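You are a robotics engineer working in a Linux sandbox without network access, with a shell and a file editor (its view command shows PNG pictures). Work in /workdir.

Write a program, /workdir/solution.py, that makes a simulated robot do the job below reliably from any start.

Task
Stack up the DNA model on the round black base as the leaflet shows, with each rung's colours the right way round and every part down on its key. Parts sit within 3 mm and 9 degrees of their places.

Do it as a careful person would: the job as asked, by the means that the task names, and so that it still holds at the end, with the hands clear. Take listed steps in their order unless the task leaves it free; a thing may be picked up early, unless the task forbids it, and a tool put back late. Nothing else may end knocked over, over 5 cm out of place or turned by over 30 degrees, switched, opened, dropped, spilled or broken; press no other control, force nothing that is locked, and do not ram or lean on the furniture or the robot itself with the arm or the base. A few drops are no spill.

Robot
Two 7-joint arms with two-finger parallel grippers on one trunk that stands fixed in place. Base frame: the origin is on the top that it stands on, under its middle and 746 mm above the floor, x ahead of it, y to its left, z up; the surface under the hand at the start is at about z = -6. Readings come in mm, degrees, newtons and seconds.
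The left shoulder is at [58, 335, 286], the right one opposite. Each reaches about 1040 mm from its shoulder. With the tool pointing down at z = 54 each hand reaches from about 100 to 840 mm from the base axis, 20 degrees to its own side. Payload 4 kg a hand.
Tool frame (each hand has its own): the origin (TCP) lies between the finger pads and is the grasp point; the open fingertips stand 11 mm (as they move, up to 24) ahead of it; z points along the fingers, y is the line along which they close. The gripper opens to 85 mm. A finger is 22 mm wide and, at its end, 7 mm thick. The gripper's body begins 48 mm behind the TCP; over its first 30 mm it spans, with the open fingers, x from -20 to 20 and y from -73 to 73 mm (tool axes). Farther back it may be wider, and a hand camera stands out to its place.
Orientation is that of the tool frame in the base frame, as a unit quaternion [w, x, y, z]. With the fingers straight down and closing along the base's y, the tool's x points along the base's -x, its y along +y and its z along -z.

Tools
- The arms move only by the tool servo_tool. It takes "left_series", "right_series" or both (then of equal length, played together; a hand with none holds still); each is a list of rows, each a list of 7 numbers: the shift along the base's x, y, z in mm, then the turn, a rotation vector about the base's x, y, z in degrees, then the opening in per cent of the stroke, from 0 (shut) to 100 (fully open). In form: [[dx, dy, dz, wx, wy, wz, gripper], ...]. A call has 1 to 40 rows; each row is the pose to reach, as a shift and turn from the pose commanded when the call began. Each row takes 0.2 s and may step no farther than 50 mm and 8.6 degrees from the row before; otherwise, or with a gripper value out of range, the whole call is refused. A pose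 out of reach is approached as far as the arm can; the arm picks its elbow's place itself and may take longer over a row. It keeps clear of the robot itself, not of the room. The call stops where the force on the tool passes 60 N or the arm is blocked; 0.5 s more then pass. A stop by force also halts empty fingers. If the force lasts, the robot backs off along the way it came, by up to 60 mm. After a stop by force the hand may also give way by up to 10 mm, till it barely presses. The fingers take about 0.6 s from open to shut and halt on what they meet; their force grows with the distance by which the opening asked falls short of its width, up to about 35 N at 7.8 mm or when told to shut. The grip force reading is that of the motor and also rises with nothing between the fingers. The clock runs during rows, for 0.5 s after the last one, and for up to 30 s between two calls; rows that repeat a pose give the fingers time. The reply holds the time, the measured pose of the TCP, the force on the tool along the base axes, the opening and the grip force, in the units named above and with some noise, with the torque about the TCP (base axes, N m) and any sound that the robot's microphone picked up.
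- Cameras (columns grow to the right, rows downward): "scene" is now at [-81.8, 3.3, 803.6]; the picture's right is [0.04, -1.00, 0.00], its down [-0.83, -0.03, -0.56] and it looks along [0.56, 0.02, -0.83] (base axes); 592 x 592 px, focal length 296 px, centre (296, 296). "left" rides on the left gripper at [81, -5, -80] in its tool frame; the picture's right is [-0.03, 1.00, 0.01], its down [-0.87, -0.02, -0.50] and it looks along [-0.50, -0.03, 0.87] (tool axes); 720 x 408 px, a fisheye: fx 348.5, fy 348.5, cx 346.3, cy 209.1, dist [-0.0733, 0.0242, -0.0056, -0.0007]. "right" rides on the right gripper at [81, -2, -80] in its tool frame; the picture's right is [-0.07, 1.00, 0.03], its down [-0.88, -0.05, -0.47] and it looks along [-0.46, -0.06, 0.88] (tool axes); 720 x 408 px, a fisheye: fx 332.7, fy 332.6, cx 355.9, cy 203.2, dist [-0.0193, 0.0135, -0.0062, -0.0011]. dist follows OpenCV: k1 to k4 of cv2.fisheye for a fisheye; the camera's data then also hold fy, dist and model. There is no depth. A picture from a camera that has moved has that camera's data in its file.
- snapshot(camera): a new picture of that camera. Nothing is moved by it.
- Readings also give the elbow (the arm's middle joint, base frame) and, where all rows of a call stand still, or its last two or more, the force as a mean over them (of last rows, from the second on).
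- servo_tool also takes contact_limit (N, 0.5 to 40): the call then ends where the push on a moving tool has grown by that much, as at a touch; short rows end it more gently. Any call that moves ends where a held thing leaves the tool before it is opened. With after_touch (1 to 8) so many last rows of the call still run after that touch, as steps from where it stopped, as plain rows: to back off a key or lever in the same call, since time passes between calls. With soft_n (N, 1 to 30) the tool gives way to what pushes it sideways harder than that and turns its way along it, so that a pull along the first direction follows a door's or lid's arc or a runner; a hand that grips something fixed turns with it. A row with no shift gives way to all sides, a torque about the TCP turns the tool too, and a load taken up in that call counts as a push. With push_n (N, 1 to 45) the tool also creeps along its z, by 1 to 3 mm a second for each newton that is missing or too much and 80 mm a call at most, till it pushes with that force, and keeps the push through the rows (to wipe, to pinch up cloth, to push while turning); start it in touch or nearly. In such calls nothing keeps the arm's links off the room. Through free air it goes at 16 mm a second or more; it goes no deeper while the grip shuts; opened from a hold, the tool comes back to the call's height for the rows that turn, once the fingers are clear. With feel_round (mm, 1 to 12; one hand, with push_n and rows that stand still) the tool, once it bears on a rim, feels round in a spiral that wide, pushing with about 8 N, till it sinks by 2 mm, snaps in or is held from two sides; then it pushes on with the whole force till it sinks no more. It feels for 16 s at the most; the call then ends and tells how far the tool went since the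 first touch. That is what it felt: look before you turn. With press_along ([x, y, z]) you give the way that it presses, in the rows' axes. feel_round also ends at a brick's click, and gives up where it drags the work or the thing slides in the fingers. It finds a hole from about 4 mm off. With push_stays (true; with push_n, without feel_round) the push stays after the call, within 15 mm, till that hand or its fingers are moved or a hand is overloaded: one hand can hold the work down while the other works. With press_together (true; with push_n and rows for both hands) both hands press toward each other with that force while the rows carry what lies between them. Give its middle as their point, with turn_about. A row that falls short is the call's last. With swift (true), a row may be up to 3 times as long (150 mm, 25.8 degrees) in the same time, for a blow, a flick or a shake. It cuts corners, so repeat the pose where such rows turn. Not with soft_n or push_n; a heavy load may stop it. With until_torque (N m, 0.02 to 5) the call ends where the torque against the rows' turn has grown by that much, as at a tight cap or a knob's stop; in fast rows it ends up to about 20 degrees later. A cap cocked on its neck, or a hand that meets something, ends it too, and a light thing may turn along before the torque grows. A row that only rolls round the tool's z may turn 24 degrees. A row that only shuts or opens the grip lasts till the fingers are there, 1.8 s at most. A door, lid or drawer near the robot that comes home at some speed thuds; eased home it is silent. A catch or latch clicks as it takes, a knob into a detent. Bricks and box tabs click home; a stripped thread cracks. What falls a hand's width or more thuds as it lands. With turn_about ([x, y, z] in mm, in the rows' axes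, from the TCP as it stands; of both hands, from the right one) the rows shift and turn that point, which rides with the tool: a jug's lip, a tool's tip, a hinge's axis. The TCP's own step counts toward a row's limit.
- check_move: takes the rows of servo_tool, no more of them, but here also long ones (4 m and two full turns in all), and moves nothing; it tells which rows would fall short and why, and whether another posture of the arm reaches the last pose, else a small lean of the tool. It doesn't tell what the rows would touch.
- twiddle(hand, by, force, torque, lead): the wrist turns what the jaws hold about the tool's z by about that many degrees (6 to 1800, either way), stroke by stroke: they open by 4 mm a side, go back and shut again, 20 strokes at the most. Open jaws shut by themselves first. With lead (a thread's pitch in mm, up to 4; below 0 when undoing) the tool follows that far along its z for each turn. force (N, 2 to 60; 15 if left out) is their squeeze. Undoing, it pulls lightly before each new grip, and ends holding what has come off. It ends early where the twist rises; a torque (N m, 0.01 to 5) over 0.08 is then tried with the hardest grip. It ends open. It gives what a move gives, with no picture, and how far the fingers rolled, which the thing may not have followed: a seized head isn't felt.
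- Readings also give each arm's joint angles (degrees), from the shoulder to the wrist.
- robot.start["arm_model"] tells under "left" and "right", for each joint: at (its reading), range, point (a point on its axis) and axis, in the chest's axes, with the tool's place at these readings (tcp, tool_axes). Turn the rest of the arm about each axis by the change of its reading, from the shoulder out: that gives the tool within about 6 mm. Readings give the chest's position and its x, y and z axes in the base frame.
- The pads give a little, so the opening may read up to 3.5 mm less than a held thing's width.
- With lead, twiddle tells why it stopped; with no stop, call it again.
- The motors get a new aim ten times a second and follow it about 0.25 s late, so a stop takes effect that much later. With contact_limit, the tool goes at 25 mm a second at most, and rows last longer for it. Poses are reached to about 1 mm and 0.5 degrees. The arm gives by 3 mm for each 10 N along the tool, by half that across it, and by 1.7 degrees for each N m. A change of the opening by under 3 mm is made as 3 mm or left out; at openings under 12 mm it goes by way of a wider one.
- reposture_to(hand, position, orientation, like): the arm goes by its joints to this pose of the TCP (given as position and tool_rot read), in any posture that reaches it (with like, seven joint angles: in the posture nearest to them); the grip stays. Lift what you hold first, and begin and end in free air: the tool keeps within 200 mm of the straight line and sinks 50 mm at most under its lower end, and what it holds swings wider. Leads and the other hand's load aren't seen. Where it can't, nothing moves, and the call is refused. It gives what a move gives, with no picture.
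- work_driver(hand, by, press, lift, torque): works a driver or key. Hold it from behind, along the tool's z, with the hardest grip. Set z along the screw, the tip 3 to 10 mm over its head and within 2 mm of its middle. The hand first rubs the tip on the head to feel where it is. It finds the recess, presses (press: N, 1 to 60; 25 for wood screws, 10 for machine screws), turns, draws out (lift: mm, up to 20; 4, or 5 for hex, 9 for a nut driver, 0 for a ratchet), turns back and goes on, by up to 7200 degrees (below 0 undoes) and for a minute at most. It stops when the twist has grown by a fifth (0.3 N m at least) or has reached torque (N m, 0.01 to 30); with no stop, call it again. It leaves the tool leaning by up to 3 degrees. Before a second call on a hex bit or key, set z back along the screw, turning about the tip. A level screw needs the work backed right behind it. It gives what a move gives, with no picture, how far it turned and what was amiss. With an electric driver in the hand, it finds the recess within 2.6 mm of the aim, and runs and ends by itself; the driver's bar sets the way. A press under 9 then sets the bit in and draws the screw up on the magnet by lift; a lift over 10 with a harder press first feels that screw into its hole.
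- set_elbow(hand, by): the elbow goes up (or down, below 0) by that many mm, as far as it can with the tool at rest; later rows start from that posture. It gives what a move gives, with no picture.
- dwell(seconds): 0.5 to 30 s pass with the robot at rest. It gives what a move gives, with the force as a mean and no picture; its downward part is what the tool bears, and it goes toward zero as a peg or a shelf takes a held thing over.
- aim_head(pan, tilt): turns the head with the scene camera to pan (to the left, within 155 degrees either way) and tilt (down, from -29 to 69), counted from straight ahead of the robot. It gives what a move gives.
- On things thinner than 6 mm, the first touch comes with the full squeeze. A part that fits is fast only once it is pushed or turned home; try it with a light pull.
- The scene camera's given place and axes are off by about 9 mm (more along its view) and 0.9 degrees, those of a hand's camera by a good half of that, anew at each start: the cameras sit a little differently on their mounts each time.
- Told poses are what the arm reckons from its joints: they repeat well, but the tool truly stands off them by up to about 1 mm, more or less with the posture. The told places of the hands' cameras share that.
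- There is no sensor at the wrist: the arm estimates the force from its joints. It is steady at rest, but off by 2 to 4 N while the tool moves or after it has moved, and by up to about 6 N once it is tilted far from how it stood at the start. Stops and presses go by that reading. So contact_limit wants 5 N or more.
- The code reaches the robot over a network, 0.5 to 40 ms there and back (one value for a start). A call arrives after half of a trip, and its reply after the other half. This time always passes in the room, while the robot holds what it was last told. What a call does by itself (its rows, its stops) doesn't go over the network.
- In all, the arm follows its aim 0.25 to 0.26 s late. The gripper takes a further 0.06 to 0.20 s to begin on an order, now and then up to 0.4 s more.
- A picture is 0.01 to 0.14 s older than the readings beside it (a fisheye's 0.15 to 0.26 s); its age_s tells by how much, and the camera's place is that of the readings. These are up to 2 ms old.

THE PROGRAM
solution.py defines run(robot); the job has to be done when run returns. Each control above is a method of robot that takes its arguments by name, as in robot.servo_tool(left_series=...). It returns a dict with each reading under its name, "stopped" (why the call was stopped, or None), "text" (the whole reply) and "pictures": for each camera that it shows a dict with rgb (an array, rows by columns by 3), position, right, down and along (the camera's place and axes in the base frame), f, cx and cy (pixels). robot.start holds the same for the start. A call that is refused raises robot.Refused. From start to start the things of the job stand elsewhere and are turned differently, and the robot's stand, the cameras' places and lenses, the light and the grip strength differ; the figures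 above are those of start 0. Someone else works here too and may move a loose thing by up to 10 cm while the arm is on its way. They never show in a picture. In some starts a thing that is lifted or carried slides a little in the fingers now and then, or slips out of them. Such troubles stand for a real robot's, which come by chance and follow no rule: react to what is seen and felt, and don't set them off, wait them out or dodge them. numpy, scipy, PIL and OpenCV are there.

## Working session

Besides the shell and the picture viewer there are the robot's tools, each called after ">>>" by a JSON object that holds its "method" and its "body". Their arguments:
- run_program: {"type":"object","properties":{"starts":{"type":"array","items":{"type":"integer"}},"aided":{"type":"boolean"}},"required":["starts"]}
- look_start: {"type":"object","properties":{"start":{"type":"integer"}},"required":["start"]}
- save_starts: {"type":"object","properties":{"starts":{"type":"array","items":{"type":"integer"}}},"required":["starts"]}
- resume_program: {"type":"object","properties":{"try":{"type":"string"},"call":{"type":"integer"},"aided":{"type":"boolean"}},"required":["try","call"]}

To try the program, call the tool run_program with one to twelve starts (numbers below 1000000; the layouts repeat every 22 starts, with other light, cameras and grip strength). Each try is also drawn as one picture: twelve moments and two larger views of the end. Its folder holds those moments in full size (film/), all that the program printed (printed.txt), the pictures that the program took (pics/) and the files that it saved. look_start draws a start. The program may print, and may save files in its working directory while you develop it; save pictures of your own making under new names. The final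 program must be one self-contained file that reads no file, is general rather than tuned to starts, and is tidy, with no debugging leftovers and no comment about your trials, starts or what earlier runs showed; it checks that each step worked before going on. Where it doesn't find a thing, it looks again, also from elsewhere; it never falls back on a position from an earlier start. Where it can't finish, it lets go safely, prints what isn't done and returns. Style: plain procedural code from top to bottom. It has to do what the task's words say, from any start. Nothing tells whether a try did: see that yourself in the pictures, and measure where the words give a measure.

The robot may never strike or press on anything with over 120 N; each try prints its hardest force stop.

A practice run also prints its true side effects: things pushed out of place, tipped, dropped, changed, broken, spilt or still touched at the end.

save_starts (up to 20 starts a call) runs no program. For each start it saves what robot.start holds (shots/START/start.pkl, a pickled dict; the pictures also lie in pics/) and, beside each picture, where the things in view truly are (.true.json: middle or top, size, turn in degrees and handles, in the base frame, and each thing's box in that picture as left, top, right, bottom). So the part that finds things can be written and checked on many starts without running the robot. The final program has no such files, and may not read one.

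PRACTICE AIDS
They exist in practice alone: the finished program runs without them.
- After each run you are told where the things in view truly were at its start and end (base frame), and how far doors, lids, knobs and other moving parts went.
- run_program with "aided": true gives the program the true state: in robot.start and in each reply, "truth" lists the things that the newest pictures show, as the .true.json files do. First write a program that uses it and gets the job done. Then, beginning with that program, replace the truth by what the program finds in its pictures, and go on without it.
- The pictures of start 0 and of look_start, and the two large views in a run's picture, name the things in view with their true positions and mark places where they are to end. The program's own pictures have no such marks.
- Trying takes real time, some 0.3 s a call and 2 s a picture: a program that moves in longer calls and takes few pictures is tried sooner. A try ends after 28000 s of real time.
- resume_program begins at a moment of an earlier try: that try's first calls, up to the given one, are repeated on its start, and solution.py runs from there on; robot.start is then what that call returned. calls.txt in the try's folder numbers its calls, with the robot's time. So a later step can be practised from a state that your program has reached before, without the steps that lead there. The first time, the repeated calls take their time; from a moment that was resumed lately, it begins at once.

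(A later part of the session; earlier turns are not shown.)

```bash
cd /workdir && cat src/d_motion* src/e_survey*
```

```text
# ---------------------------------------------------------------- moving the arms

def tool_pose(job, hand):
    w, x, y, z = job["reading"][hand + "_tool_rot"]
    return frame(job["reading"][hand + "_position"], Rotation.from_quat([x, y, z, w]).as_matrix())


def grip_width(job, hand):
    return job["reading"][hand + "_grip_width"]


def look(job, hand):
    """A new view from a hand's camera."""
    tool, load = tool_pose(job, hand), job["load"]
    picture = job["robot"].snapshot(camera=hand)["pictures"][hand]
    view = make_view(picture, tool @ job["mount"][hand], tool, grip_width(job, hand))
    return view if load is None else screened(view, part_balls(load["kind"], tool @ load["pose"], job["scale"]))


def wrist_offset(hand, tool):
    return tool[:3, 3] - WRIST_TO_TCP * tool[:3, 2] - SHOULDER[hand]


def split_turn(hand, tool):
    """The tool's turn as a lean from straight down (a rotation vector), the heading of the arm,
    and the roll of the wrist, which is zero with the camera on the side away from the shoulder."""
    axis = np.array([tool[1, 2], -tool[0, 2], 0.0])
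    size = np.linalg.norm(axis)
    lean = axis / max(size, 1e-9) * np.arctan2(size, -tool[2, 2])
    outward = heading(wrist_offset(hand, tool))
    return lean, outward, wrap(heading(cv2.Rodrigues(-lean)[0] @ tool[:3, 0]) - outward)


def part_balls(kind, pose, scale):
    """A part as balls: rows of x, y, z, radius."""
    balls = [(0, 0, 8, 13)]
    if kind != "spacer":
        for side in (-1, 1):
            balls += [(side * x, 0, 5, 7.5) for x in (18, 26, 34, 43, 52)] + [(side * 49, side * 17, 15, 8)]
    balls = np.array(balls, float) * scale
    return np.c_[apply(pose, balls[:, :3]), balls[:, 3]]


def hand_balls(job, tool, load=None):
    balls = HAND_BALLS
    if load is not None:
        balls = np.vstack([balls, part_balls(load["kind"], load["pose"], job["scale"])])
    return np.c_[apply(tool, balls[:, :3]), balls[:, 3]]


def stack_height(job, level):
    """The highest point of the model with so many parts on it."""
    return job["table"] + (POST_TOP + HUB_HEIGHT * level + (11 if level % 2 else KEY_HEIGHT)) * job["scale"]


def rise_needed(job, balls, margin, level=None):
    """For each ball, how far it must rise to be clear of the model and of the leaflet."""
    radius, scale = balls[:, 3] + margin, job["scale"]
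    rise = np.full(len(balls), -np.inf)
    away = np.linalg.norm(balls[:, :2] - job["middle"], axis=1)
    for reach, top in ((BASE_RADIUS * scale, job["table"] + BASE_TOP * scale),
                       (RUNG_REACH * scale, stack_height(job, job["level"] if level is None else level))):
        room = radius ** 2 - np.maximum(away - reach, 0) ** 2
        rise = np.where(room > 0, np.maximum(rise, top + np.sqrt(np.abs(room)) - balls[:, 2]), rise)
    local = apply(inverse(upright(job["sheet"][:3, 3], yaw_of(job["sheet"]))), balls[:, :3])
    slope = np.radians(SHEET_SLOPE)
    over = (np.abs(local[:, 0]) < SHEET_WIDTH / 2 + radius) & (local[:, 1] < SHEET_DEPTH + radius)
    face = np.minimum(local[:, 1] * np.tan(slope) + radius / np.cos(slope), SHEET_HEIGHT * np.sin(slope) + 5 + radius)
    return np.where(over, np.maximum(rise, face - local[:, 2]), rise)


def raised(job, hand, tool, load=None):
    """The pose, raised till the hand and its load are well clear and the elbow can fold to it."""
    balls = hand_balls(job, tool, load)
    clutter = job["table"] + BOARD_HEIGHT + RUNG_HEIGHT * job["scale"] + 8
    wrist = wrist_offset(hand, tool)
    room = (NEAREST_WRIST + 6) ** 2 - wrist[:2] @ wrist[:2]
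    rise = max(0, rise_needed(job, balls, 12).max(), (clutter + balls[:, 3] - balls[:, 2]).max(),
               np.sqrt(room) - wrist[2] if room > 0 else 0)
    return shifted(tool, rise * UP)


def route(job, hand, start, goal, load=None):
    """Poses from start to goal that pass over everything and roll the wrist the way it can go."""
    lean0, outward0, roll0 = split_turn(hand, start)
    lean1, outward1, roll1 = split_turn(hand, goal)
    yaw0, yaw1 = outward0 + roll0, outward1 + roll1
    count = int(max(np.linalg.norm(goal[:3, 3] - start[:3, 3]) / 30,
                    np.hypot(yaw1 - yaw0, np.degrees(np.linalg.norm(lean1 - lean0))) / 7)) + 1
    poses = []
    for share in np.linspace(0, 1, count + 1):
        axes = cv2.Rodrigues(lean0 + share * (lean1 - lean0))[0] @ tool_axes(yaw0 + share * (yaw1 - yaw0))
        poses.append(raised(job, hand, frame(start[:3, 3] + share * (goal[:3, 3] - start[:3, 3]), axes), load))
    plain = np.linspace(start[2, 3], goal[2, 3], count + 1)
    heights = np.array([pose[2, 3] for pose in poses])
    lifted = np.pad(np.where(heights > plain + 0.01, heights, -np.inf), 1, constant_values=-np.inf)
    heights = np.max([heights, lifted[:-2], lifted[2:]], axis=0)
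    heights = np.minimum(np.maximum.accumulate(heights), np.maximum.accumulate(heights[::-1])[::-1])
    return [shifted(pose, (height - pose[2, 3]) * UP) for pose, height in zip(poses, heights)] + [goal]


def steps_through(start, poses, step):
    """The poses, with more between them so that none is over step mm or 8 degrees from the last."""
    fine = []
    for pose in poses:
        change = difference(pose, start)
        count = int(np.ceil(max(np.linalg.norm(change[:3]) / step, np.linalg.norm(change[3:]) / 8) - 1e-6))
        fine += [nudged(start, change * k / count) for k in range(1, count + 1)]
        start = pose
    return fine or [start]


def rows_to(job, hand, poses):
    grip = float(np.clip(100 * job["opening"][hand] / STROKE, 0, 100))
    return [[*map(float, difference(pose, job["aim"][hand])), grip] for pose in poses]


def play(job, hand, poses, **options):
    """One servo call through the poses. Tells whether the hand got to the last one unhindered."""
    job["reading"] = job["robot"].servo_tool(**{hand + "_series": rows_to(job, hand, poses)}, **options)
    miss = difference(tool_pose(job, hand), poses[-1])
    hindered = job["reading"]["stopped"] or "out of reach" in job["reading"]["text"]
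    job["aim"][hand] = tool_pose(job, hand) if hindered else nudged(poses[-1], 0.3 * miss)
    if (hindered or np.linalg.norm(miss[:3]) > 4) and not options: print("   !", hand, miss.round(1), job["reading"]["stopped"], job["reading"][hand + "_joint angles"])  #DBG
    return not job["reading"]["stopped"] and np.linalg.norm(miss[:3]) < 4 and np.linalg.norm(miss[3:]) < 2


def joints_of(job, hand):
    return np.array(job["reading"][hand + "_joint angles"], float)


def arm_at(job, hand, joints):
    """The elbow's place, the TCP's place and the tool's motion for each joint's degree, in a posture."""
    model = job["robot"].start["arm_model"][hand]
    pose, points, axes = frame(job["robot"].start["chest position"]), [], []
    for point, axis, angle in zip(np.array(model["point"]), np.array(model["axis"]), joints - model["at"]):
        points.append(apply(pose, point))
        axes.append(pose[:3, :3] @ axis)
        pose = pose @ nudged(frame(point), np.r_[0, 0, 0, angle * axis]) @ frame(-point)
    tcp = apply(pose, model["tcp"])
    return points[3], tcp, np.c_[np.radians(np.cross(axes, tcp - np.array(points))), axes].T


def posture_risk(job, hand, joints, poses):
    """By how much the elbow would overstep its room, or a joint its range, on the way through the poses.

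    The arm follows its rows with the least motion of its joints, so its posture can be foreseen.
    """
    poses = [job["aim"][hand]] + steps_through(job["aim"][hand], poses, 30)
    side = np.sign(SHOULDER[hand][1])
    bound = max(side * job["alcove"] + ELBOW_ROOM, side * SHOULDER[hand][1])
    risk = -np.inf
    for before, after in zip(poses, poses[1:] + poses[-1:]):
        elbow, _, motion = arm_at(job, hand, joints)
        risk = max(risk, side * elbow[1] - bound, np.abs(joints[::2]).max() - 163)
        change = difference(after, before)
        halfway = joints + np.linalg.pinv(motion) @ change / 2
        joints = joints + np.linalg.pinv(arm_at(job, hand, halfway)[2]) @ change
    return risk


def nearby_postures(job, hand):
    """Postures with the elbow swung either way, to which the arm can go with its tool hardly moving."""
    start, postures = joints_of(job, hand), []
    _, tcp, motion = arm_at(job, hand, start)
    for way in (-1, 1):
        joints, step = start, way * np.linalg.svd(motion)[2][-1]
        for count in range(1, 41):
            free = np.linalg.svd(arm_at(job, hand, joints + 2 * step)[2])[2][-1]
            step = free * np.sign(free @ step)
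            joints = joints + 4 * step
            if np.linalg.norm(arm_at(job, hand, (start + joints) / 2)[1] - tcp) > 25:
                break
            if count % 4 == 0:
                postures.append(joints)
    return postures


def reposture(job, hand, tool, joints):
    x, y, z, w = map(float, Rotation.from_matrix(tool[:3, :3]).as_quat())
    was = joints_of(job, hand).round(), job["reading"][hand + "_elbow"]  #DBG
    with suppress(job["robot"].Refused):
        job["reading"] = job["robot"].reposture_to(hand=hand, position=tool[:3, 3].tolist(), orientation=[w, x, y, z],
                                                   like=[float(angle) for angle in joints])
        job["aim"][hand] = tool_pose(job, hand)
    print("   reposture", hand, *was, "->", joints_of(job, hand).round(), job["reading"][hand + "_elbow"], np.abs(joints_of(job, hand) - joints).max().round(1), job["reading"]["stopped"])  #DBG


def mind_elbow(job, hand, poses):
    """Brings a sunken elbow back up, and swings it round if the poses would take it near a wall."""
    wrist = wrist_offset(hand, job["aim"][hand])
    axis = wrist / np.linalg.norm(wrist)
    elbow = np.array(job["reading"][hand + "_elbow"]) - SHOULDER[hand]
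    pivot = axis * (elbow @ axis)
    sunk = pivot[2] + np.linalg.norm(elbow - pivot) * np.hypot(axis[0], axis[1]) - elbow[2]
    if sunk > 60:
        job["reading"] = job["robot"].set_elbow(hand=hand, by=float(sunk - 15))
        print("   elbow", hand, elbow.round(), round(sunk), "->", job["reading"][hand + "_elbow"])  #DBG
    free_air = shifted(raised(job, hand, job["aim"][hand], job["load"]), 30 * UP)
    for _ in range(3):
        risk = posture_risk(job, hand, joints_of(job, hand), poses)
        postures = nearby_postures(job, hand) if risk > 0 else []
        risks = [max(posture_risk(job, hand, joints, poses), -20) + 0.04 * np.linalg.norm(joints - joints_of(job, hand))
                 for joints in postures]
        if risk > 5: print("   risk", hand, round(risk), np.round(risks))  #DBG
        if min(risks, default=risk) > risk - 5:
            return
        follow(job, hand, [free_air], 20)
        reposture(job, hand, free_air, postures[np.argmin(risks)])


def follow(job, hand, poses, step=45.0):
    """Moves through the poses and settles. Tells whether the hand arrived."""
    fine = steps_through(job["aim"][hand], poses, step)
    for first in range(0, len(fine), 38):
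        rest = [] if fine[first + 38:] else fine[-1:] * 2
        if not play(job, hand, fine[first:first + 38] + rest):
            return False
    return True


def go_to(job, hand, goal):
    """Moves over everything to the goal, minding the elbow. Tells whether the hand arrived."""
    mind_elbow(job, hand, route(job, hand, job["aim"][hand], goal, job["load"]))
    return follow(job, hand, route(job, hand, job["aim"][hand], goal, job["load"]))


def travel(job, hand, goal):
    """Takes the hand, with what it holds, to the goal while the other one is parked."""
    park(job, OTHER[hand])
    job["parked"].discard(hand)
    if go_to(job, hand, goal):
        return True
    if job["load"] is not None and not still_holding(job, hand):
        return False
    # Away from the trunk and the walls, the arm has room to try once more.
    aim = job["aim"][hand]
    roomy = np.array([330, job["alcove"], aim[2, 3] + 30]) - aim[:3, 3]
    go_to(job, hand, raised(job, hand, shifted(aim, np.clip(roomy, -50, 50)), job["load"]))
    return go_to(job, hand, goal)


def can_follow(job, hand, stations):
    """Asks the robot whether the hand could travel through these poses once the other one is parked."""
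    park(job, OTHER[hand])
    poses, last = [], job["aim"][hand]
    for station in stations:
        poses += route(job, hand, last, station)[-2::-5][::-1] + [station]
        last = station
    reply = job["robot"].check_move(**{hand + "_series": rows_to(job, hand, poses[:40])})
    if "fall short" in reply["text"]: print("   check", len(poses), reply["text"][:170])  #DBG
    return "fall short" not in reply["text"]


def set_opening(job, hand, opening):
    job["opening"][hand] = opening
    play(job, hand, [job["aim"][hand]] * 2)


def still_holding(job, hand):
    return grip_width(job, hand) > 2.5


def park(job, hand):
    """Lifts an arm out of the other one's way, with its elbow up and its wrist in mid range."""
    if hand in job["parked"]:
        return
    place = SHOULDER[hand] + (500, 0, 280)
    place[1] = np.clip(place[1], job["alcove"] - ELBOW_ROOM + 30, job["alcove"] + ELBOW_ROOM - 30)
    outward = heading(place - SHOULDER[hand])
    goal = frame(place, tool_axes(outward, -25))
    if not go_to(job, hand, goal) or np.abs(joints_of(job, hand)[::2]).max() > 45:
        reposture(job, hand, shifted(goal, -30 * UP), (outward, 10, 0, 55, 0, 90, 0))
    job["parked"].add(hand)


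def feel_toward(job, hand, goal, step, limit):
    """Goes slowly toward the goal till the push has grown by limit. Tells whether it touched."""
    start = job["aim"][hand]
    way = goal[:3, 3] - start[:3, 3]
    play(job, hand, steps_through(start, [goal], max(step, np.linalg.norm(way) / 39)), contact_limit=limit)
    if not job["reading"]["stopped"]:
        return False
    share = (tool_pose(job, hand)[:3, 3] - start[:3, 3]) @ way / (way @ way)
    job["aim"][hand] = shifted(start, share * way)
    return True


def viewpoint(job, hand, target, distance, yaw, lean):
    """The tool's pose for the camera to look at the target from that far."""
    axes = tool_axes(yaw, lean)
    return raised(job, hand, frame(target - axes @ apply(job["mount"][hand], (0, 0, distance)), axes))


# ---------------------------------------------------------------- getting to know the table

def new_job(robot):
    """What the program knows; the room is filled in as it is seen."""
    job = {"robot": robot, "reading": robot.start, "aim": {}, "opening": {}, "mount": {}, "parked": set(),
           "table": -6.0, "scale": 1.0, "middle": None, "alcove": None, "sheet": None, "base": {}, "boards": [],
           "order": [], "parts": [], "level": 0, "load": None, "failures": []}
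    for hand in HANDS:
        job["aim"][hand], job["opening"][hand] = tool_pose(job, hand), STROKE
        job["mount"][hand] = inverse(job["aim"][hand]) @ camera_frame(robot.start["pictures"][hand])
    return job


def overview(job, picture):
    """Finds the base and the leaflet in a picture of the head's. Tells whether both were clear."""
    view = make_view(picture)
    base, scale, roundness = find_base(view, *TABLE_AREA, job["table"], np.arange(0.88, 1.15, 0.03))
    sheet, match = find_leaflet(view, job["table"], (520, 30), 300, np.arange(-135, -44, 4.0))
    sheet, share = fit("leaflet", [view], sheet, 1.0, (20, 20, 2, 1, 1, 5), (4, 3, 2))
    job.update(middle=base[:2, 3], alcove=base[1, 3], scale=scale, sheet=sheet)
    return roundness > 0.55 and match > 0.6 and share > 0.6


def clear_the_view(job):
    """Parks both arms and looks the table over with the head."""
    overview(job, job["robot"].start["pictures"]["scene"])
    for hand in HANDS:
        high = shifted(job["aim"][hand], max(0, 370 - job["aim"][hand][2, 3]) * UP)
        follow(job, hand, [high])
        aside = frame((420, 0.75 * SHOULDER[hand][1] + 0.4 * job["alcove"], 420), high[:3, :3])
        unroll = 80 * np.sign(joints_of(job, hand)[6]) * np.sign(SHOULDER[hand][1])
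        poses = [nudged(high, (0, 0, 0, 0, 0, unroll / 2)), nudged(aside, (0, 0, 0, 0, 0, unroll))]
        mind_elbow(job, hand, poses)
        follow(job, hand, poses)
        park(job, hand)
    for pan, tilt in ((0, 62), (12, 55), (-12, 55), (0, 69)):
        job["reading"] = job["robot"].aim_head(pan=pan, tilt=tilt)
        if overview(job, job["robot"].snapshot(camera="scene")["pictures"]["scene"]):
            return True
    return False


def sight_base(job, view):
    """The base's pose as one view shows it, or None."""
    guess, _, _ = find_base(view, job["middle"] - 190, job["middle"] + 190, job["table"],
                            job["scale"] * np.arange(0.88, 1.13, 0.03))
    pose, share = fit("base", [view], guess, job["scale"], (20, 20, 20, 3, 3, 10), (16, 12, 8, 5, 3, 2, 1.5))
    if share < 0.8: print("   base", pose[:3, 3].round(1), round(yaw_of(pose), 1), round(share, 2))  #DBG
    return pose if share > 0.6 else None


def solve_mount(job, hand, sightings):
    """The camera's mount, the base's pose and the scale that agree best with all sightings.

    The arm may stand a little off its told pose in each; the last value is the most that it does.
    """
    matches = [match_edges("base", view, pose, job["scale"], 2) for view, pose in sightings]
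    weight = 2 * np.sqrt(np.concatenate([match[3] for match in matches]))

    def errors(x):
        mount, strays = nudged(job["mount"][hand], x), x[11:].reshape(-1, 6)
        views = [dict(view, pose=nudged(view["tool"], stray) @ mount) for (view, _), stray in zip(sightings, strays)]
        misses = edge_errors(views, matches, upright(x[6:9], x[9]), x[10] / job["scale"])
        return np.r_[misses * weight, x[:3] / 7, x[3:6] / 0.5, np.ravel(strays / np.repeat((0.4, 0.1), 3))]

    last = sightings[-1][1]
    guess = np.r_[np.zeros(6), last[:3, 3], yaw_of(last), job["scale"], np.zeros(6 * len(sightings))]
    x = least_squares(errors, guess, x_scale="jac", max_nfev=10).x
    x = least_squares(errors, x, x_scale="jac", loss="soft_l1", max_nfev=20).x
    print("   mount", hand, x[:10].round(2), x[10].round(4), np.abs(x[11:]).max().round(2))  #DBG
    return nudged(job["mount"][hand], x), upright(x[6:9], x[9]), x[10], np.abs(x[11:]).max()


def calibrate(job, hand):
    """Finds how the camera sits on the hand by viewing the base from all round, and ties its
    heights to the fingertips by touching the key. Tells whether the measurements agreed."""
    sightings = []
    job["opening"][hand] = STROKE
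    for roll, lean, distance in ((0, 0, 230), (-50, 18, 170), (-85, 0, 150), (-40, -18, 190), (0, 0, 145),
                                 (40, 22, 160), (90, 0, 150), (85, -18, 190)):
        target = np.r_[job["middle"], job["table"] + BASE_TOP]
        yaw = heading(target - SHOULDER[hand]) + roll * np.sign(SHOULDER[hand][1])
        travel(job, hand, viewpoint(job, hand, target, distance, yaw, lean))
        view = look(job, hand)
        pose = sight_base(job, view)
        if pose is not None:
            sightings.append((view, pose))
            job["middle"] = pose[:2, 3]
    yaws = np.array([yaw_of(pose) for _, pose in sightings])
    sightings = [sighting for sighting, yaw in zip(sightings, yaws) if np.median(np.abs(wrap(yaws - yaw))) < 2.5]
    if len(sightings) < 6:
        return False
    mount, base, scale, worst = solve_mount(job, hand, sightings)
    if worst > 2:
        return False
    key = apply(base, (POST_TOP + KEY_HEIGHT) * scale * UP)
    outward = turn("z", heading(key - SHOULDER[hand]))[:, 0]
    lean = np.clip(np.degrees((NEAREST_WRIST - np.linalg.norm((key - SHOULDER[hand])[:2])) / WRIST_TO_TCP), 0, 20)
    axes = tool_axes(heading(outward), lean)
    brink = np.abs(outward @ base[:3, :2]) @ (KEY_LENGTH / 2 - 1.3, KEY_WIDTH / 2 - 1.3)
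    touch = frame(key + min(lean, 1) * brink * outward - fingertip(0) * axes[:, 2], axes)
    job["opening"][hand] = 0.0
    travel(job, hand, shifted(touch, 8 * UP))
    touched = feel_toward(job, hand, shifted(touch, -8 * UP), 0.5, 5)
    error = tool_pose(job, hand)[2, 3] - touch[2, 3]
    follow(job, hand, [shifted(touch, 30 * UP)])
    print("   touch", touched, round(error, 2), round(lean, 1))  #DBG
    if not touched or abs(error) > 5:
        return False
    job["scale"] = (scale + job["scale"]) / 2 if job["base"] else scale
    job["mount"][hand], job["base"][hand] = shifted(mount, -error * UP), shifted(base, error * UP)
    job["middle"], job["table"] = base[:2, 3], base[2, 3] + error
    return True


def read_leaflet(job):
    """Reads which colour leads in each step, from as many places as it takes to be sure."""
    votes = [dict.fromkeys(PARTNER, 0.0) for _ in SHEET_ARMS]
    for hand in sorted(HANDS, key=lambda hand: -abs(SHOULDER[hand][1] - job["sheet"][1, 3])):
        job["opening"][hand] = STROKE
        for x, y, distance in ((-100, 180, 250), (100, 180, 250), (0, 200, 230), (-150, 120, 200)):
            target = apply(job["sheet"], (x, y, 0))
            facing = viewpoint(job, hand, target, distance, yaw_of(job["sheet"]) - 90, 25)
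            roll = split_turn(hand, facing)[2]
            camera = nudged(facing @ job["mount"][hand], (0, 0, 0, 0, 0, np.clip(roll, -130, 130) - roll))
            tool = raised(job, hand, camera @ inverse(job["mount"][hand]))
            if np.linalg.norm(wrist_offset(hand, tool)) > FARTHEST_WRIST - 20:
                continue
            travel(job, hand, tool)
            view = look(job, hand)
            sheet, _ = find_leaflet(view, job["table"] + 4, job["sheet"][:2, 3], 125,
                                    yaw_of(job["sheet"]) + np.arange(-20, 21, 4.0))
            sheet, share = fit("leaflet", [view], sheet, 1.0, (20, 20, 10, 2, 2, 5), (12, 8, 5, 3, 2))
            print("   sheet", sheet[:3, 3].round(), round(share, 2), [(c, round(float(q), 2)) for c, q in (leading_colour(view, sheet, k) for k in SHEET_ARMS)])  #DBG
            if share < 0.5:
                continue
            job["sheet"] = sheet
            for arms, vote in zip(SHEET_ARMS, votes):
                colour, clarity = leading_colour(view, sheet, arms)
                if colour:
                    vote[colour] += clarity
            if all(2 * max(vote.values()) - sum(vote.values()) > 0.15 for vote in votes):
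                return [max(vote, key=vote.get) for vote in votes]
    return None


def building_order(leads):
    """The kind of each part from the bottom up, with its turn against the base."""
    order = []
    for step, colour in enumerate(leads):
        order.append((colour, TWIST * step) if colour in RUNGS else (PARTNER[colour], TWIST * step + 180))
        order.append(("spacer", TWIST * (step + 1)))
    return order[:-1]


def find_boards(job, views):
    """The outlines of the wooden boards."""
    wood, total = 0.0, 1e-9
    for view in views:
        image, points, seen = plan_view(view, *TABLE_AREA, job["table"] + BOARD_HEIGHT, 1.5)
        weight = seen * (300 / np.linalg.norm(points - view["pose"][:3, 3], axis=2)) ** 6
        wood, total = wood + weight * colour_masks(image)["wood"], total + weight
    mask = cv2.morphologyEx((wood > 0.4 * total).astype(np.uint8), cv2.MORPH_OPEN, np.ones((11, 11), np.uint8))
    mask = cv2.morphologyEx(mask, cv2.MORPH_CLOSE, np.ones((21, 21), np.uint8))
    return [cv2.boxPoints(cv2.minAreaRect(patch[:, :2].astype(np.float32))) for patch in blobs(mask, points, 15000, 1e5)]


def board_depth(job, point):
    """How far a point lies inside a board's outline; below zero it is over the bare table."""
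    return max([cv2.pointPolygonTest(board, (float(point[0]), float(point[1])), True) for board in job["boards"]],
               default=-100.0)


def survey(job, least_rows=1):
    """Maps the loose parts with both hands' cameras, from further places while any is missing."""
    views, sightings = [], []
    for row, (x, yaw, lean) in enumerate(((270, 85, -15), (200, 0, 0), (410, 40, -10))):
        for hand in sorted(HANDS, key=lambda hand: hand in job["parked"]):
            side = np.sign(SHOULDER[hand][1])
            job["opening"][hand] = STROKE
            for offset in (70, 175, 280, 385):
                target = np.array([x, job["alcove"] + side * offset, job["table"]])
                outward = heading(target - SHOULDER[hand])
                roll = np.clip(-side * yaw - outward, -75, 75)
                travel(job, hand, viewpoint(job, hand, target, 290, outward + roll, lean))
                views.append(look(job, hand))
                low, high = np.maximum(target[:2] - 300, TABLE_AREA[0]), np.minimum(target[:2] + 300, TABLE_AREA[1])
                sightings += [(part, views[-1]) for part in loose_parts(job, views[-1], low, high)]
        job["parts"] = merged(job, sightings)
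        if len(job["boards"]) < 2:
            job["boards"] = find_boards(job, views)
        print("   survey", row, len(job["parts"]), parts_missing(job))  #DBG
        if row + 1 >= least_rows and not parts_missing(job):
            return


def merged(job, sightings):
    """One part for each group of sightings; a white disc on a rung is that rung's hub."""
    groups, parts = [], []
    for part, view in sorted(sightings, key=lambda sighting: (sighting[0]["kind"] == "spacer", -sighting[0]["share"])):
        group = next((group for group in groups if same_part(group[0][0], part, 16)), None)
        if group is None:
            groups.append([(part, view)])
        else:
            group.append((part, view))
    for group in groups:
        kind, pose = group[0][0]["kind"], group[0][0]["pose"]
        views = sorted((view for _, view in group), key=lambda view: apart(view["pose"], pose))[:3]
        pose, _ = fit(kind, views, pose, job["scale"], (8, 8, 4, 5, 5, 10), (5, 3, 2, 1.5))
        sure = len(group) > 1 or group[0][0]["share"] > 0.75
        if kind != "spacer" or (sure and all(apart(other["pose"], pose) > 18 for other in parts)):
            parts.append({"kind": kind, "pose": levelled(pose, 8)})
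    return parts


def loose_parts(job, view, low, high):
    """The parts in a view, without what the model and the leaflet's print only make look like one."""
    eye = view["pose"][:3, 3]
    half = HUB_RADIUS * job["scale"] + 2
    model = np.r_[job["middle"] - half, job["table"]], np.r_[job["middle"] + half, stack_height(job, job["level"])]
    to_sheet, face = inverse(job["sheet"]), ((-SHEET_WIDTH / 2, 0, -5), (SHEET_WIDTH / 2, SHEET_HEIGHT, 5))
    parts = []
    for part in spot_parts(view, low, high, job["table"] + 0.6 * BOARD_HEIGHT, job["scale"]):
        top = apply(part["pose"], HUB_HEIGHT * UP)
        if not crosses_box(eye, top, *model) and not crosses_box(apply(to_sheet, eye), apply(to_sheet, top), *face):
            parts.append(part)
    return parts


def same_part(first, second, within):
    return first["kind"] == second["kind"] and apart(first["pose"], second["pose"]) < within


def parts_missing(job):
    needed = [kind for kind, _ in job["order"][job["level"]:]]
    found = [part["kind"] for part in job["parts"]]
    return any(found.count(kind) < needed.count(kind) for kind in set(needed))
```

```bash
cd /workdir && cat src/f_plan* dev/log.py
```

```text
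# ---------------------------------------------------------------- planning

def grip_size(job, by_key):
    return (KEY_WIDTH if by_key else 2 * HUB_RADIUS) * job["scale"]


def place_of(job, hand, level):
    """Where the part of this level belongs, going by the base alone."""
    height = (POST_TOP + HUB_HEIGHT * level) * job["scale"]
    return job["base"][hand] @ upright(height * UP, job["order"][level][1])


def strain(job, hand, tool):
    """How awkward a pose is for the arm; infinite where it is out of reach or too near the room."""
    wrist = wrist_offset(hand, tool)
    reach = np.linalg.norm(wrist)
    other_arm = np.linalg.norm(wrist[:2] + SHOULDER[hand][:2] - SHOULDER[OTHER[hand]][:2]) - WRIST_TO_OTHER_ARM
    if not NEAREST_WRIST <= reach <= FARTHEST_WRIST or other_arm < 0:
        return np.inf
    roll = abs(split_turn(hand, tool)[2])
    balls = hand_balls(job, tool)[2:]
    wall = HAND_ROOM - np.max(np.abs(balls[:, 1] - job["alcove"]) + balls[:, 3])
    pillar = np.min(np.linalg.norm(balls[:, None, :2] - PILLARS[:, :2], axis=2) - PILLARS[:, 2] - balls[:, 3:])
    if roll > 150 or wall < 0 or pillar < 0:
        return np.inf
    excess = (roll - 90, 275 - reach, reach - 650, 50 - wall, 30 - pillar, 40 - other_arm)
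    return float(np.maximum(excess, 0) @ (0.3, 0.4, 0.3, 0.3, 0.5, 1.0))


def finger_gap(tool, opening, balls):
    """The least distance from the open fingers to the balls."""
    local = apply(inverse(tool), balls[:, :3])
    local[:, 1] = np.abs(local[:, 1]) - opening / 2
    local[:, 2] -= fingertip(opening)
    gaps = [np.linalg.norm(local - np.clip(local, low, high), axis=1) - balls[:, 3] for low, high in FINGER_BOXES]
    return float(np.min(gaps, initial=100))


def hand_gap(job, tool, balls):
    """The least distance from the hand's body and camera to the balls and the boards."""
    own = hand_balls(job, tool)[6:]
    gaps = np.linalg.norm(own[:, None, :3] - balls[:, :3], axis=2) - own[:, 3:] - balls[:, 3]
    return float(np.min(gaps, initial=np.min(own[:, 2] - own[:, 3]) - job["table"] - BOARD_HEIGHT))


def grasp_on(job, pose, spin, lean, by_key):
    """The tool's pose in the frame of a part, how much of the part's height the pads then cover,
    and how far the fingertips stay from a board that stands higher than they do."""
    axes, size = tool_axes(spin, lean), grip_size(job, by_key)
    toward_corner = np.clip(lean / 5, -5, 5)
    least, top = (HUB_HEIGHT + 0.8, HUB_HEIGHT + KEY_HEIGHT) if by_key else (1.5, HUB_HEIGHT)
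    height = least * job["scale"] + (11 - abs(toward_corner)) * np.sin(np.radians(abs(lean)))
    grasp = frame(height * UP - axes @ (toward_corner, 0, fingertip(size)), axes)
    half = size / 2 + FINGER_ROOM
    tips = apply(pose @ grasp, [(x, side * y, fingertip(size)) for x in (-11, 0, 11) for y in (half, half + 7)
                                for side in (-1, 1)])
    shortfalls = job["table"] + BOARD_HEIGHT - tips[:, 2]
    margin, lift = 100.0, 0.0
    for tip, shortfall in zip(tips, shortfalls):
        if shortfall > 1.5:
            depth = board_depth(job, tip)
            margin, lift = min(margin, max(-depth, 0)), max(lift, shortfall + 1 if depth > 0 else 0)
    return shifted(grasp, lift * UP), top * job["scale"] - height - lift, margin


def ways_to_take(job, part, level):
    """The grasps that reach a part with so many parts on the model, each with its cost."""
    pose, scale = part["pose"], job["scale"]
    others = np.vstack([np.zeros((0, 4))] + [part_balls(other["kind"], other["pose"], scale)
                                             for other in job["parts"] if other is not part])
    if part["kind"] == "spacer":
        grips = [(spin, False, 0) for spin in range(0, 360, 15)] + [(0, True, 60), (180, True, 60)]
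    else:
        grips = [(way + skew, False, abs(skew)) for way in (0, 180) for skew in (-16, -8, 0, 8, 16)]
        grips += [(TWIST, True, 60), (TWIST + 180, True, 60)]
    ways = []
    for leans in ((0, -6, 6, -12, 12), (-18, 18, -24, 24, -30, 30)):
        for lean, (spin, by_key, cost) in product(leans, grips):
            grasp, cover, margin = grasp_on(job, pose, spin, lean, by_key)
            tool = pose @ grasp
            gap = min(finger_gap(tool, grip_size(job, by_key) + 2 * FINGER_ROOM, others), hand_gap(job, tool, others))
            if cover < 3 or gap < 0.5 or rise_needed(job, hand_balls(job, tool)[2:], 4, level).max() > 0:
                continue
            cost += 2 * abs(lean) + 4 * max(7 - gap, 0) + 4 * max(7 - cover, 0) ** 2 + 5 * max(6 - margin, 0)
            for failed, penalty in job["failures"]:
                if apart(failed, tool) < 25:
                    cost += penalty + 150 * (abs(failed[:3, 1] @ tool[:3, 1]) > 0.94)
            for hand in HANDS:
                total = cost + strain(job, hand, tool) + 6 * (hand in job["parked"])
                if total < np.inf:
                    ways.append({"part": part, "hand": hand, "grasp": grasp, "by_key": by_key, "cost": total,
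                                 "firm": cover > 5.5 and abs(lean) <= 12 and not by_key and tilt_of(pose) < 1})
        if sum(way["cost"] < 50 for way in ways) > 8:
            break
    return ways


def direct_plans(job, ways, level):
    """Those of the grasps with which the part can go straight to its place at this level."""
    plans = []
    for way in ways:
        for spin in (0, 180) if way["part"]["kind"] == "spacer" else (0,):
            goal = place_of(job, way["hand"], level) @ upright((0, 0, 0), spin)
            cost = way["cost"] + strain(job, way["hand"], goal @ way["grasp"]) if way["firm"] else np.inf
            if cost < np.inf:
                plans.append(dict(way, goal=goal, cost=cost, direct=True))
    return plans


def free_places(job, part):
    """Poses in which the part would lie flat and clear of everything else."""
    others = np.vstack([np.full((1, 4), -1e4)] + [part_balls(other["kind"], other["pose"], job["scale"])
                                                  for other in job["parts"] if other is not part])
    places = []
    for x, y, yaw in product(range(190, 480, 25), range(-350, 351, 25), range(0, 360, 45)):
        place = upright((x, job["alcove"] + y, job["table"]), yaw)
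        balls = part_balls(part["kind"], place, job["scale"])
        if np.linalg.norm(place[:2, 3] - job["middle"]) < 150 * job["scale"] or rise_needed(job, balls, 25).max() > 0:
            continue
        depths = np.array([board_depth(job, ball) for ball in balls])
        gaps = np.linalg.norm(balls[:, None, :2] - others[:, :2], axis=2) - others[:, 3] - balls[:, 3:]
        if (depths.min() > 18 or (depths.max() < -18 and depths[0] < -38)) and gaps.min() > 10 and gaps[0].min() > 25:
            places.append(shifted(place, BOARD_HEIGHT * (depths[0] > 0) * UP))
    return places


def detour_plans(job, ways):
    """Plans that lay the part down somewhere from where it can then go straight to its place."""
    if not ways:
        return []
    part = ways[0]["part"]
    level = job["level"] + [kind for kind, _ in job["order"][job["level"]:]].index(part["kind"])
    places, plans = free_places(job, part), []
    for way in sorted(ways, key=lambda way: way["cost"])[:6]:
        costs = [strain(job, way["hand"], place @ way["grasp"]) + 0.05 * apart(place, part["pose"])
                 + handiness(job, place, level) for place in places]
        for index in np.argsort(costs):
            balls = hand_balls(job, places[index] @ way["grasp"])
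            if costs[index] < np.inf and rise_needed(job, balls, 10).max() <= 0:
                plans.append(dict(way, goal=places[index], cost=100 + way["cost"] + costs[index], direct=False))
                break
    return plans


def handiness(job, place, level):
    """The least strain of taking a part upright from this place to that level."""
    least = np.inf
    for hand, spin in product(HANDS, (0, 180)):
        grasp = frame(25 * UP, tool_axes(spin))
        if rise_needed(job, hand_balls(job, place @ grasp), 8, len(job["order"])).max() <= 0:
            least = min(least, strain(job, hand, place @ grasp) + strain(job, hand, place_of(job, hand, level) @ grasp))
    return least


def first_workable(job, plans):
    """The cheapest plan that the arm can follow, or None."""
    refused = []
    for plan in sorted(plans, key=lambda plan: plan["cost"]):
        hand, pick = plan["hand"], plan["part"]["pose"] @ plan["grasp"]
        if any(hand == other and np.abs(difference(pick, tool)).max() < 10 for other, tool in refused):
            continue
        if can_follow(job, hand, [pick, plan["goal"] @ plan["grasp"]]):
            return plan
        refused.append((hand, pick))
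        if len(refused) > 12:
            break
    return None


def plan_transfer(job, parts, direct=True, like=None):
    """The best way to bring one of these parts to the model, by way of a clear place if need be."""
    ways = [ways_to_take(job, part, job["level"]) for part in parts]
    for way in sum(ways, []):
        way["cost"] += 0.3 * min(np.linalg.norm(way["part"]["pose"][:2, 3] - job["middle"]) - 170, 0)
        if like is not None:
            way["cost"] += 0.4 * min(np.linalg.norm(difference(way["part"]["pose"] @ way["grasp"], like)[3:]), 60)
    plan = first_workable(job, direct_plans(job, sum(ways, []), job["level"])) if direct else None
    if plan is not None and plan["cost"] < 150:
        return plan
    for some in sorted(ways, key=lambda some: min((way["cost"] for way in some), default=np.inf)):
        detour = first_workable(job, detour_plans(job, some))
        if detour is not None:
            return detour if plan is None or detour["cost"] < plan["cost"] else plan
    return plan


def soon_blocked(job):
    """The loose parts that can be taken now, but not once the model has grown."""
    near = [part for part in job["parts"] if np.linalg.norm(part["pose"][:2, 3] - job["middle"]) < 170]
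    needed = [kind for kind, _ in job["order"][job["level"] + 1:]]
    return [part for part in near if part["kind"] in needed
            and not ways_to_take(job, part, job["level"] + 2) and ways_to_take(job, part, job["level"])]


np.set_printoptions(suppress=True, linewidth=200)
JOB, CALLS, OUT, LIFTED = [], [0], [], [0, np.zeros(3)]
MOST_ATTEMPTS = 5
inner_run, real_print = run, print
def print(*a): OUT.append('@%d ' % CALLS[0] + ' '.join(map(str, a)))
def run(robot):
    import pickle, sys, copy, traceback
    log = []
    class Proxy:
        def __getattr__(self, name):
            thing = getattr(robot, name)
            if name in ('start', 'Refused'): return thing
            def call(**kw):
                r = thing(**kw); CALLS[0] += 1
                if name == 'snapshot':
                    job = JOB[0]; h = kw['camera']; p = {k: v for k, v in r['pictures'][h].items() if k != 'rgb'}
                    f = sys._getframe(1); tag = []
                    while f and len(tag) < 5: tag.append(f.f_code.co_name); f = f.f_back
                    log.append((CALLS[0], tag, h, p, copy.deepcopy({k: v for k, v in job.items() if k != 'robot' and k != 'reading'}), {k: v for k, v in job['reading'].items() if k not in ('text', 'pictures', 'truth')}, r.get('truth')))
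                elif name != 'check_move':
                    odd = [l for l in r['text'].split('\n') if not l.startswith(('time_s', 'left_', 'right_', 'chest', 'head', 'left joints', 'right joints'))]
                    odd = [l[:200] for l in odd if 'so far' not in l and 'as much as was asked' not in l and not ('contact_limit' in kw and 'contact' in l) and 'mean' not in l]
                    if odd: print('  ', name, odd)
                return r
            return call
    try: inner_run(Proxy())
    except Exception: print(traceback.format_exc())
    finally:
        pickle.dump(log, open('log.pkl', 'wb'))
        open('out.txt', 'w').write('\n'.join(OUT) + '\n')
        real_print(OUT[-1][-150:])
```

```bash
cd /workdir && cat src/g_task*
```

```text
# ---------------------------------------------------------------- taking and placing parts

def stereo_pair(job, hand, tool, height):
    """Two views from beside a tool pose, that far above it; none if the hand does not get there."""
    side = tool[:3, 1] * (1, 1, 0) * 30 * np.sign(tool[:3, 1] @ (job["aim"][hand][:3, 3] - tool[:3, 3]) + 0.1)
    pairs = [[raised(job, hand, shifted(tool, way * side + height * UP), job["load"]) for way in ways]
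             for ways in ((1, -1), (2, 0), (0, -2))]
    views = []
    if job["load"] is None:
        job["opening"][hand] = STROKE
    for station in next((pair for pair in pairs if all(strain(job, hand, pose) < np.inf for pose in pair)), pairs[0]):
        if not travel(job, hand, station):
            return []
        views.append(look(job, hand))
    return views


def forget(job, part):
    job["parts"] = [other for other in job["parts"] if other is not part]


def measure_loose(job, plan):
    """Measures the plan's part close up. Tells whether it still lies there."""
    hand, part, kind, scale = plan["hand"], plan["part"], plan["part"]["kind"], job["scale"]
    views = stereo_pair(job, hand, part["pose"] @ plan["grasp"], 55)
    if not views:
        return False
    middle = part["pose"][:3, 3]
    spotted = [other for view in views for other in spot_parts(view, middle - 90, middle + 90, middle[2], scale)]
    guesses = [part["pose"]] + [other["pose"] for other in spotted if same_part(other, part, 15)]
    pose, share = max((measure(kind, views, guess, scale) for guess in guesses), key=lambda found: found[1])
    pose, _ = fit(kind, views, with_key(kind, views, pose, scale), scale, (3, 3, 3, 8, 8, 3), (3, 2, 1.5))
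    print("  loose", kind, hand, pose[:3, 3].round(1), round(yaw_of(pose), 1), "tilt", round(tilt_of(pose), 1), round(share, 2))  #DBG
    if tilt_of(pose) < (8 if kind == "spacer" else 3):
        pose, _ = fit(kind, views, levelled(pose, 90), scale, (3, 3, 3, 0.02, 0.02, 10), (3, 2, 1.5))
        sink = min(job["base"][hand][2, 3] + np.array([0, BOARD_HEIGHT]) - pose[2, 3], key=abs)
        if abs(sink) < 3.5:
            pose, _ = fit(kind, views, shifted(pose, 0.7 * sink * UP), scale, LYING_FLAT, (4, 3, 2, 1.5))
    part["pose"] = pose
    on_rung = any(other["kind"] != kind == "spacer" and apart(other["pose"], pose) < 12 for other in spotted)
    return share > 0.55 and not on_rung and colours_right(kind, views, pose, scale)


def grip(job, plan):
    """Lowers the open fingers round the part, shuts them and lifts. Tells whether they took it."""
    hand, part, size = plan["hand"], plan["part"], grip_size(job, plan["by_key"])
    tool = part["pose"] @ plan["grasp"]
    above = shifted(tool, 20 * UP)
    job["opening"][hand] = size + 2 * FINGER_ROOM
    if not travel(job, hand, above):
        return False
    feel_toward(job, hand, tool, 2.5, 9)
    print("  grip", difference(tool_pose(job, hand), tool).round(1), job["reading"]["stopped"])  #DBG
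    if np.linalg.norm(difference(tool_pose(job, hand), tool)[:3]) < 2:
        held = inverse(tool_pose(job, hand)) @ part["pose"]
        set_opening(job, hand, 0.0)
        if abs(grip_width(job, hand) - size) > 0.8: print("  WIDTH", grip_width(job, hand), round(size, 1))  #DBG
        if -3.5 < grip_width(job, hand) - size < 1.5:
            job["load"] = {"kind": part["kind"], "pose": shifted(held, (0, -held[1, 3], 0)), "size": size, "hand": hand}
            forget(job, part)
            LIFTED[:] = job["reading"]["time_s"], tool[:3, 3]  #DBG
        else:
            set_opening(job, hand, size + 2 * FINGER_ROOM)
    follow(job, hand, [above], 8)
    return job["load"] is not None


def in_hand(job, hand, views):
    """Notes how the load sits in the fingers, where it may have slid down. Tells whether it is seen well."""
    load, scale = job["load"], job["scale"]
    tool = inverse(load["pose"])
    views = [dict(view, tool=tool, pose=tool @ job["mount"][hand], screens=np.zeros((0, 4))) for view in views]
    slid, _ = max((fit(load["kind"], views, frame(-depth * UP), scale, SLIDING_DOWN, (6, 4, 2.5, 1.5))
                   for depth in (0, 2.5, 5, 7.5)), key=lambda found: found[1] - 0.015 * abs(found[0][2, 3]))
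    guess = frame(slid[2, 3] * (slid[2, 3] < -1.2) * UP)
    pose, share = fit(load["kind"], views, guess, scale, LYING_FLAT, (9, 6, 4, 2.5, 1.5))
    print("  hand", np.r_[pose[:2, 3], slid[2, 3], yaw_of(pose)].round(2), round(share, 2), grip_width(job, hand))  #DBG
    if guess[2, 3]: print("  SLID", load["kind"], guess[2, 3].round(1))  #DBG
    if share < 0.4 or apart(pose, guess) > 2.2:
        return False
    load["pose"] = load["pose"] @ (guess if load["kind"] == "spacer" else pose)
    return True


def release(job, hand):
    """Opens the fingers just clear of the load and lifts them off it."""
    set_opening(job, hand, job["load"]["size"] + 2 * FINGER_ROOM)
    job["load"] = None
    follow(job, hand, [shifted(job["aim"][hand], 25 * UP)], 8)


def lay_down(job, hand, place):
    """Sets the load down by touch, unless something is in the way there. Tells whether it did."""
    load = job["load"]
    tool = place @ inverse(load["pose"])
    above = shifted(tool, 32 * UP)
    if not (still_holding(job, hand) and travel(job, hand, above)):
        return False
    feel_toward(job, hand, shifted(tool, -12 * UP), 1.2, 7)
    print("  laid", difference(tool_pose(job, hand), tool).round(1), place[:3, 3].round())  #DBG
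    if not still_holding(job, hand) or height_over(job, hand, place) > 9:
        follow(job, hand, [above], 8)
        return False
    job["parts"].append({"kind": load["kind"], "pose": place})
    release(job, hand)
    return True


def empty_hand(job):
    """Lays down whatever a hand still holds at a clear place nearby."""
    if job["load"] is None:
        return
    hand, grasp = job["load"]["hand"], inverse(job["load"]["pose"])
    places = [place for place in free_places(job, job["load"]) if strain(job, hand, place @ grasp) < np.inf
              and rise_needed(job, hand_balls(job, place @ grasp), 10).max() <= 0]
    places.sort(key=lambda place: strain(job, hand, place @ grasp) + min(handiness(job, place, job["level"]), 100)
                + 0.1 * apart(place, job["aim"][hand]))
    while places and still_holding(job, hand):
        if lay_down(job, hand, places[0]):
            return
        places = [place for place in places if apart(place, places[0]) > 90]
    if still_holding(job, hand):
        feel_toward(job, hand, shifted(job["aim"][hand], (job["table"] - job["aim"][hand][2, 3]) * UP), 2.5, 6)
    else: print("  LOST", job["load"]["kind"], job["aim"][hand][:3, 3].round(), round(job["reading"]["time_s"] - LIFTED[0], 1), LIFTED[1].round(), job["middle"].round())  #DBG
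    release(job, hand)


def move_base(job, hand, pose):
    """Notes a new pose of the base, as this hand sees it."""
    change = upright((*pose[:2, 3], job["base"][hand][2, 3]), yaw_of(pose)) @ inverse(job["base"][hand])
    job["base"] = {other: change @ base for other, base in job["base"].items()}
    job["middle"] = pose[:2, 3]


def fit_base(job, hand, views, guess, reaches):
    """Fits what the parts on it leave to be seen of the base."""
    change = guess @ inverse(job["base"][hand])
    for level, (kind, _) in enumerate(job["order"][:job["level"]]):
        views = [screened(view, part_balls(kind, change @ place_of(job, hand, level), job["scale"])) for view in views]
    return fit("base", views, guess, job["scale"], (5, 5, 0.1, 0.02, 0.02, 3), reaches)


def sight_seat(job, hand, views):
    """Where the next part has to go to fit the top key, or None if the model is not as it was left."""
    scale, level = job["scale"], job["level"]
    base, share = fit_base(job, hand, views, job["base"][hand], (6, 4, 2.5, 1.5))
    print("  base", difference(base, job["base"][hand])[[0, 1, 2, 5]].round(2), round(share, 2))  #DBG
    if share > 0.4:
        move_base(job, hand, base)
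    kind, place = (job["order"][level - 1][0], place_of(job, hand, level - 1)) if level else ("base", job["base"][hand])
    top, share = fit(kind, views, place, scale, (3, 3, 0.3, 0.02, 0.02, 5), (9, 6, 4, 2.5, 1.5))
    top = with_key(kind, views, top, scale)
    print("  top", kind, difference(top, place)[[0, 1, 2, 5]].round(2), round(share, 2))  #DBG
    if share < 0.4 or apart(top, place) > 6:
        return None
    yaw = yaw_of(top) if abs(wrap(yaw_of(top) - yaw_of(place))) < 8 else yaw_of(place)
    return upright(top[:3, 3], yaw) @ inverse(place) @ place_of(job, hand, level)


def height_over(job, hand, seat):
    return (tool_pose(job, hand) @ job["load"]["pose"])[2, 3] - seat[2, 3]


def lower_onto_key(job, hand, seat):
    """Lowers the load onto the key by touch. Where it stops on the key's bevel, a slight twist to
    and fro lets it in; failing that it tries round about. Tells whether it went all the way down."""
    ahead, aside = turn("z", yaw_of(job["aim"][hand]))[:, :2].T
    key = KEY_HEIGHT * job["scale"]
    for x, y, twist in SEARCH:
        spot, grasp = shifted(seat, x * ahead + y * aside), inverse(job["load"]["pose"])
        hover = shifted(spot @ grasp, (key + 2.5) * UP)
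        follow(job, hand, [hover], 8)
        for twisted in (False, True):
            if still_holding(job, hand):
                feel_toward(job, hand, shifted(spot @ grasp, -5 * UP), 0.7, 7)
            if not still_holding(job, hand):
                return False
            if height_over(job, hand, seat) > (1.5 if twisted else key + 1.5):
                in_hand(job, hand, [look(job, hand)])
                grasp = inverse(job["load"]["pose"])
            height = height_over(job, hand, seat)
            miss = difference(tool_pose(job, hand), spot @ grasp)  #DBG
            print("  lower", (x, y, twist), twisted, bool(job["reading"]["stopped"]), round(height, 1), "off", round(miss[:3] @ ahead, 1), round(miss[:3] @ aside, 1))  #DBG
            if -3.5 < height < (2.4 if twisted else 1.5):
                return True
            if twisted or not 0 < height < key + 1.5:
                break
            pressed = shifted(spot, (height - 2) * UP)
            follow(job, hand, [pressed @ upright((0, 0, 0), twist * share) @ grasp for share in WIGGLE], 8)
        follow(job, hand, [hover], 4)
    return False


def put_on_model(job, hand, goal):
    """Brings the load to its place on the model. Tells whether it is seen to sit there."""
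    views = stereo_pair(job, hand, goal @ inverse(job["load"]["pose"]), 30) if still_holding(job, hand) else []
    if not views or not still_holding(job, hand) or not (in_hand(job, hand, views) or in_hand(job, hand, views[1:])):
        print("  SLIPPED", grip_width(job, hand))  #DBG
        return False
    seat = sight_seat(job, hand, views)
    if seat is None:
        print("  NOSEAT")  #DBG
        return False
    either_way = upright((0, 0, 0), 180 * (abs(wrap(yaw_of(seat) - yaw_of(goal))) > 90))
    seat, place = seat @ either_way, place_of(job, hand, job["level"]) @ either_way
    grasp = inverse(job["load"]["pose"])
    if not follow(job, hand, [shifted(seat @ grasp, 20 * UP)], 15) or not lower_onto_key(job, hand, seat):
        print("  NOT IN")  #DBG
        look(job, hand)  #DBG
        return False
    # The keys have some play, which is taken up toward the true place so that it does not add up.
    slack = np.clip(difference(place, seat), -np.array(PLAY), PLAY)
    slack[2] = height_over(job, hand, seat) + 0.4
    follow(job, hand, [nudged(seat, slack) @ inverse(job["load"]["pose"])], 8)
    release(job, hand)
    views = stereo_pair(job, hand, seat @ grasp, 55)
    return bool(views) and sits_right(job, views, sight_part(job, views, job["level"], seat), seat)


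def sight_part(job, views, level, seat):
    """The part of this level, as the views show it at or just over its seat, or None."""
    kind, scale = job["order"][level][0], job["scale"]
    pose, share = fit(kind, views, seat, scale, (3, 3, 5, 0.5, 0.5, 10))
    if share < 0.45 or pose[2, 3] > seat[2, 3] + 2.8:
        pose, share = measure(kind, views, shifted(seat, 4 * UP), scale, (3, 3, 5, 3, 3, 10))
    pose = with_key(kind, views, pose, scale)
    print("  sits", difference(pose, seat).round(2), round(share, 2))  #DBG
    return {"kind": kind, "pose": pose} if share > 0.45 and pose[2, 3] > seat[2, 3] - 5 else None


def sits_right(job, views, part, seat):
    """Whether a part is down on its seat, with its colours the right way round."""
    if part is None:
        return False
    miss = difference(part["pose"], seat)
    return (np.linalg.norm(miss[:2]) < 3 and miss[2] < 3 and np.linalg.norm(miss[3:]) < 8
            and colours_right(part["kind"], views, part["pose"], job["scale"]))


def transfer(job, parts, direct=True):
    """Takes one of these parts to the model or to a clear place. Tells whether that went as planned."""
    plan = plan_transfer(job, parts, direct)
    for _ in range(3):
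        if plan is None:
            break
        part, hand, seen_for = plan["part"], plan["hand"], plan["part"]["pose"] @ plan["grasp"]
        if not measure_loose(job, plan):
            job["failures"].append((seen_for, 120))
            return False
        plan = plan_transfer(job, [part], direct, seen_for)
        if plan and plan["hand"] == hand and np.abs(difference(part["pose"] @ plan["grasp"], seen_for)).max() < 32:
            break
    if plan is None:
        print("  NOPLAN")  #DBG
        return False
    print("  plan", plan["hand"], plan["direct"], plan["by_key"], round(plan["cost"]), "lean", round(180 - tilt_of(plan["grasp"])))  #DBG
    if not grip(job, plan):
        job["failures"].append((plan["part"]["pose"] @ plan["grasp"], 20))
        return False
    done = (put_on_model if plan["direct"] else lay_down)(job, plan["hand"], plan["goal"])
    if done and plan["direct"]:
        job["level"] += 1
    empty_hand(job)
    return done


# ---------------------------------------------------------------- the job

def inspect_model(job):
    """Finds the model anew. A part on top that was not counted yet is counted if it sits right, and
    taken off if not. Tells whether the model is sound so far."""
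    for hand, roll in product(sorted(HANDS, key=lambda hand: hand in job["parked"]), (0, -70, 70)):
        target = np.r_[job["middle"], (job["table"] + 2 * stack_height(job, job["level"])) / 3]
        views = stereo_pair(job, hand, viewpoint(job, hand, target, 210, heading(target - SHOULDER[hand]) + roll, 5), 0)
        if not views:
            continue
        guesses = [find_base(view, job["middle"] - 190, job["middle"] + 190, job["base"][hand][2, 3], [job["scale"]])[0]
                   for view in views]
        base, share = max((fit_base(job, hand, views, guess, (12, 8, 5, 3, 2, 1.5))
                           for guess in [job["base"][hand]] + guesses), key=lambda found: found[1])
        print("  inspect", hand, difference(base, job["base"][hand])[[0, 1, 2, 5]].round(2), round(share, 2))  #DBG
        if share < 0.4:
            continue
        move_base(job, hand, base)
        if job["level"] < len(job["order"]):
            place = place_of(job, hand, job["level"])
            part = sight_part(job, views, job["level"], place)
            if sits_right(job, views, part, place):
                job["level"] += 1
            elif part is not None:
                return transfer(job, [part], False)
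        place = place_of(job, hand, job["level"] - 1)
        if job["level"] == 0 or sits_right(job, views, sight_part(job, views, job["level"] - 1, place), place):
            return True
    return False


def get_ready(job):
    """Finds the base, calibrates both hands and reads the leaflet. Gives what went wrong, if anything."""
    if not clear_the_view(job):
        return "the base or the leaflet was not found"
    for hand in HANDS:
        if not any(calibrate(job, hand) for _ in range(4)):
            return f"the base could not be measured with the {hand} hand"
    leads = read_leaflet(job)
    if leads is None:
        return "the leaflet could not be read"
    job["order"] = building_order(leads)
    return None


def build(job):
    """Stacks the parts, looking everything over after each setback. Gives what went wrong, if anything."""
    survey(job)
    attempts = [0] * len(job["order"])
    while job["level"] < len(job["order"]):
        level, kind = job["level"], job["order"][job["level"]][0]
        print("LEVEL", job["level"], kind, job["reading"]["time_s"])  #DBG
        attempts[level] += 1
        if attempts[level] > MOST_ATTEMPTS:
            return "the next part could not be found, taken or seated"
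        urgent = [part for part in soon_blocked(job) if part["kind"] != kind and attempts[level] < 4]
        if not transfer(job, urgent or [part for part in job["parts"] if part["kind"] == kind], not urgent):
            inspect_model(job)
            survey(job, attempts[level] // 2)
    return None if inspect_model(job) else "the finished model is not seen to stand as it should"


def run(robot):
    job = new_job(robot)
    JOB.append(job)  #DBG
    try:
        problem = get_ready(job) or build(job)
    except robot.Refused as refusal:
        problem = f"the robot refused a move ({refusal})"
    with suppress(robot.Refused):
        empty_hand(job)
        for hand in HANDS:
            park(job, hand)
    if problem:
        print(f"Not done: {problem}. The model has {job['level']} of its {2 * len(SHEET_ARMS) - 1} parts.")
    else:
        print("The model is complete.")
```

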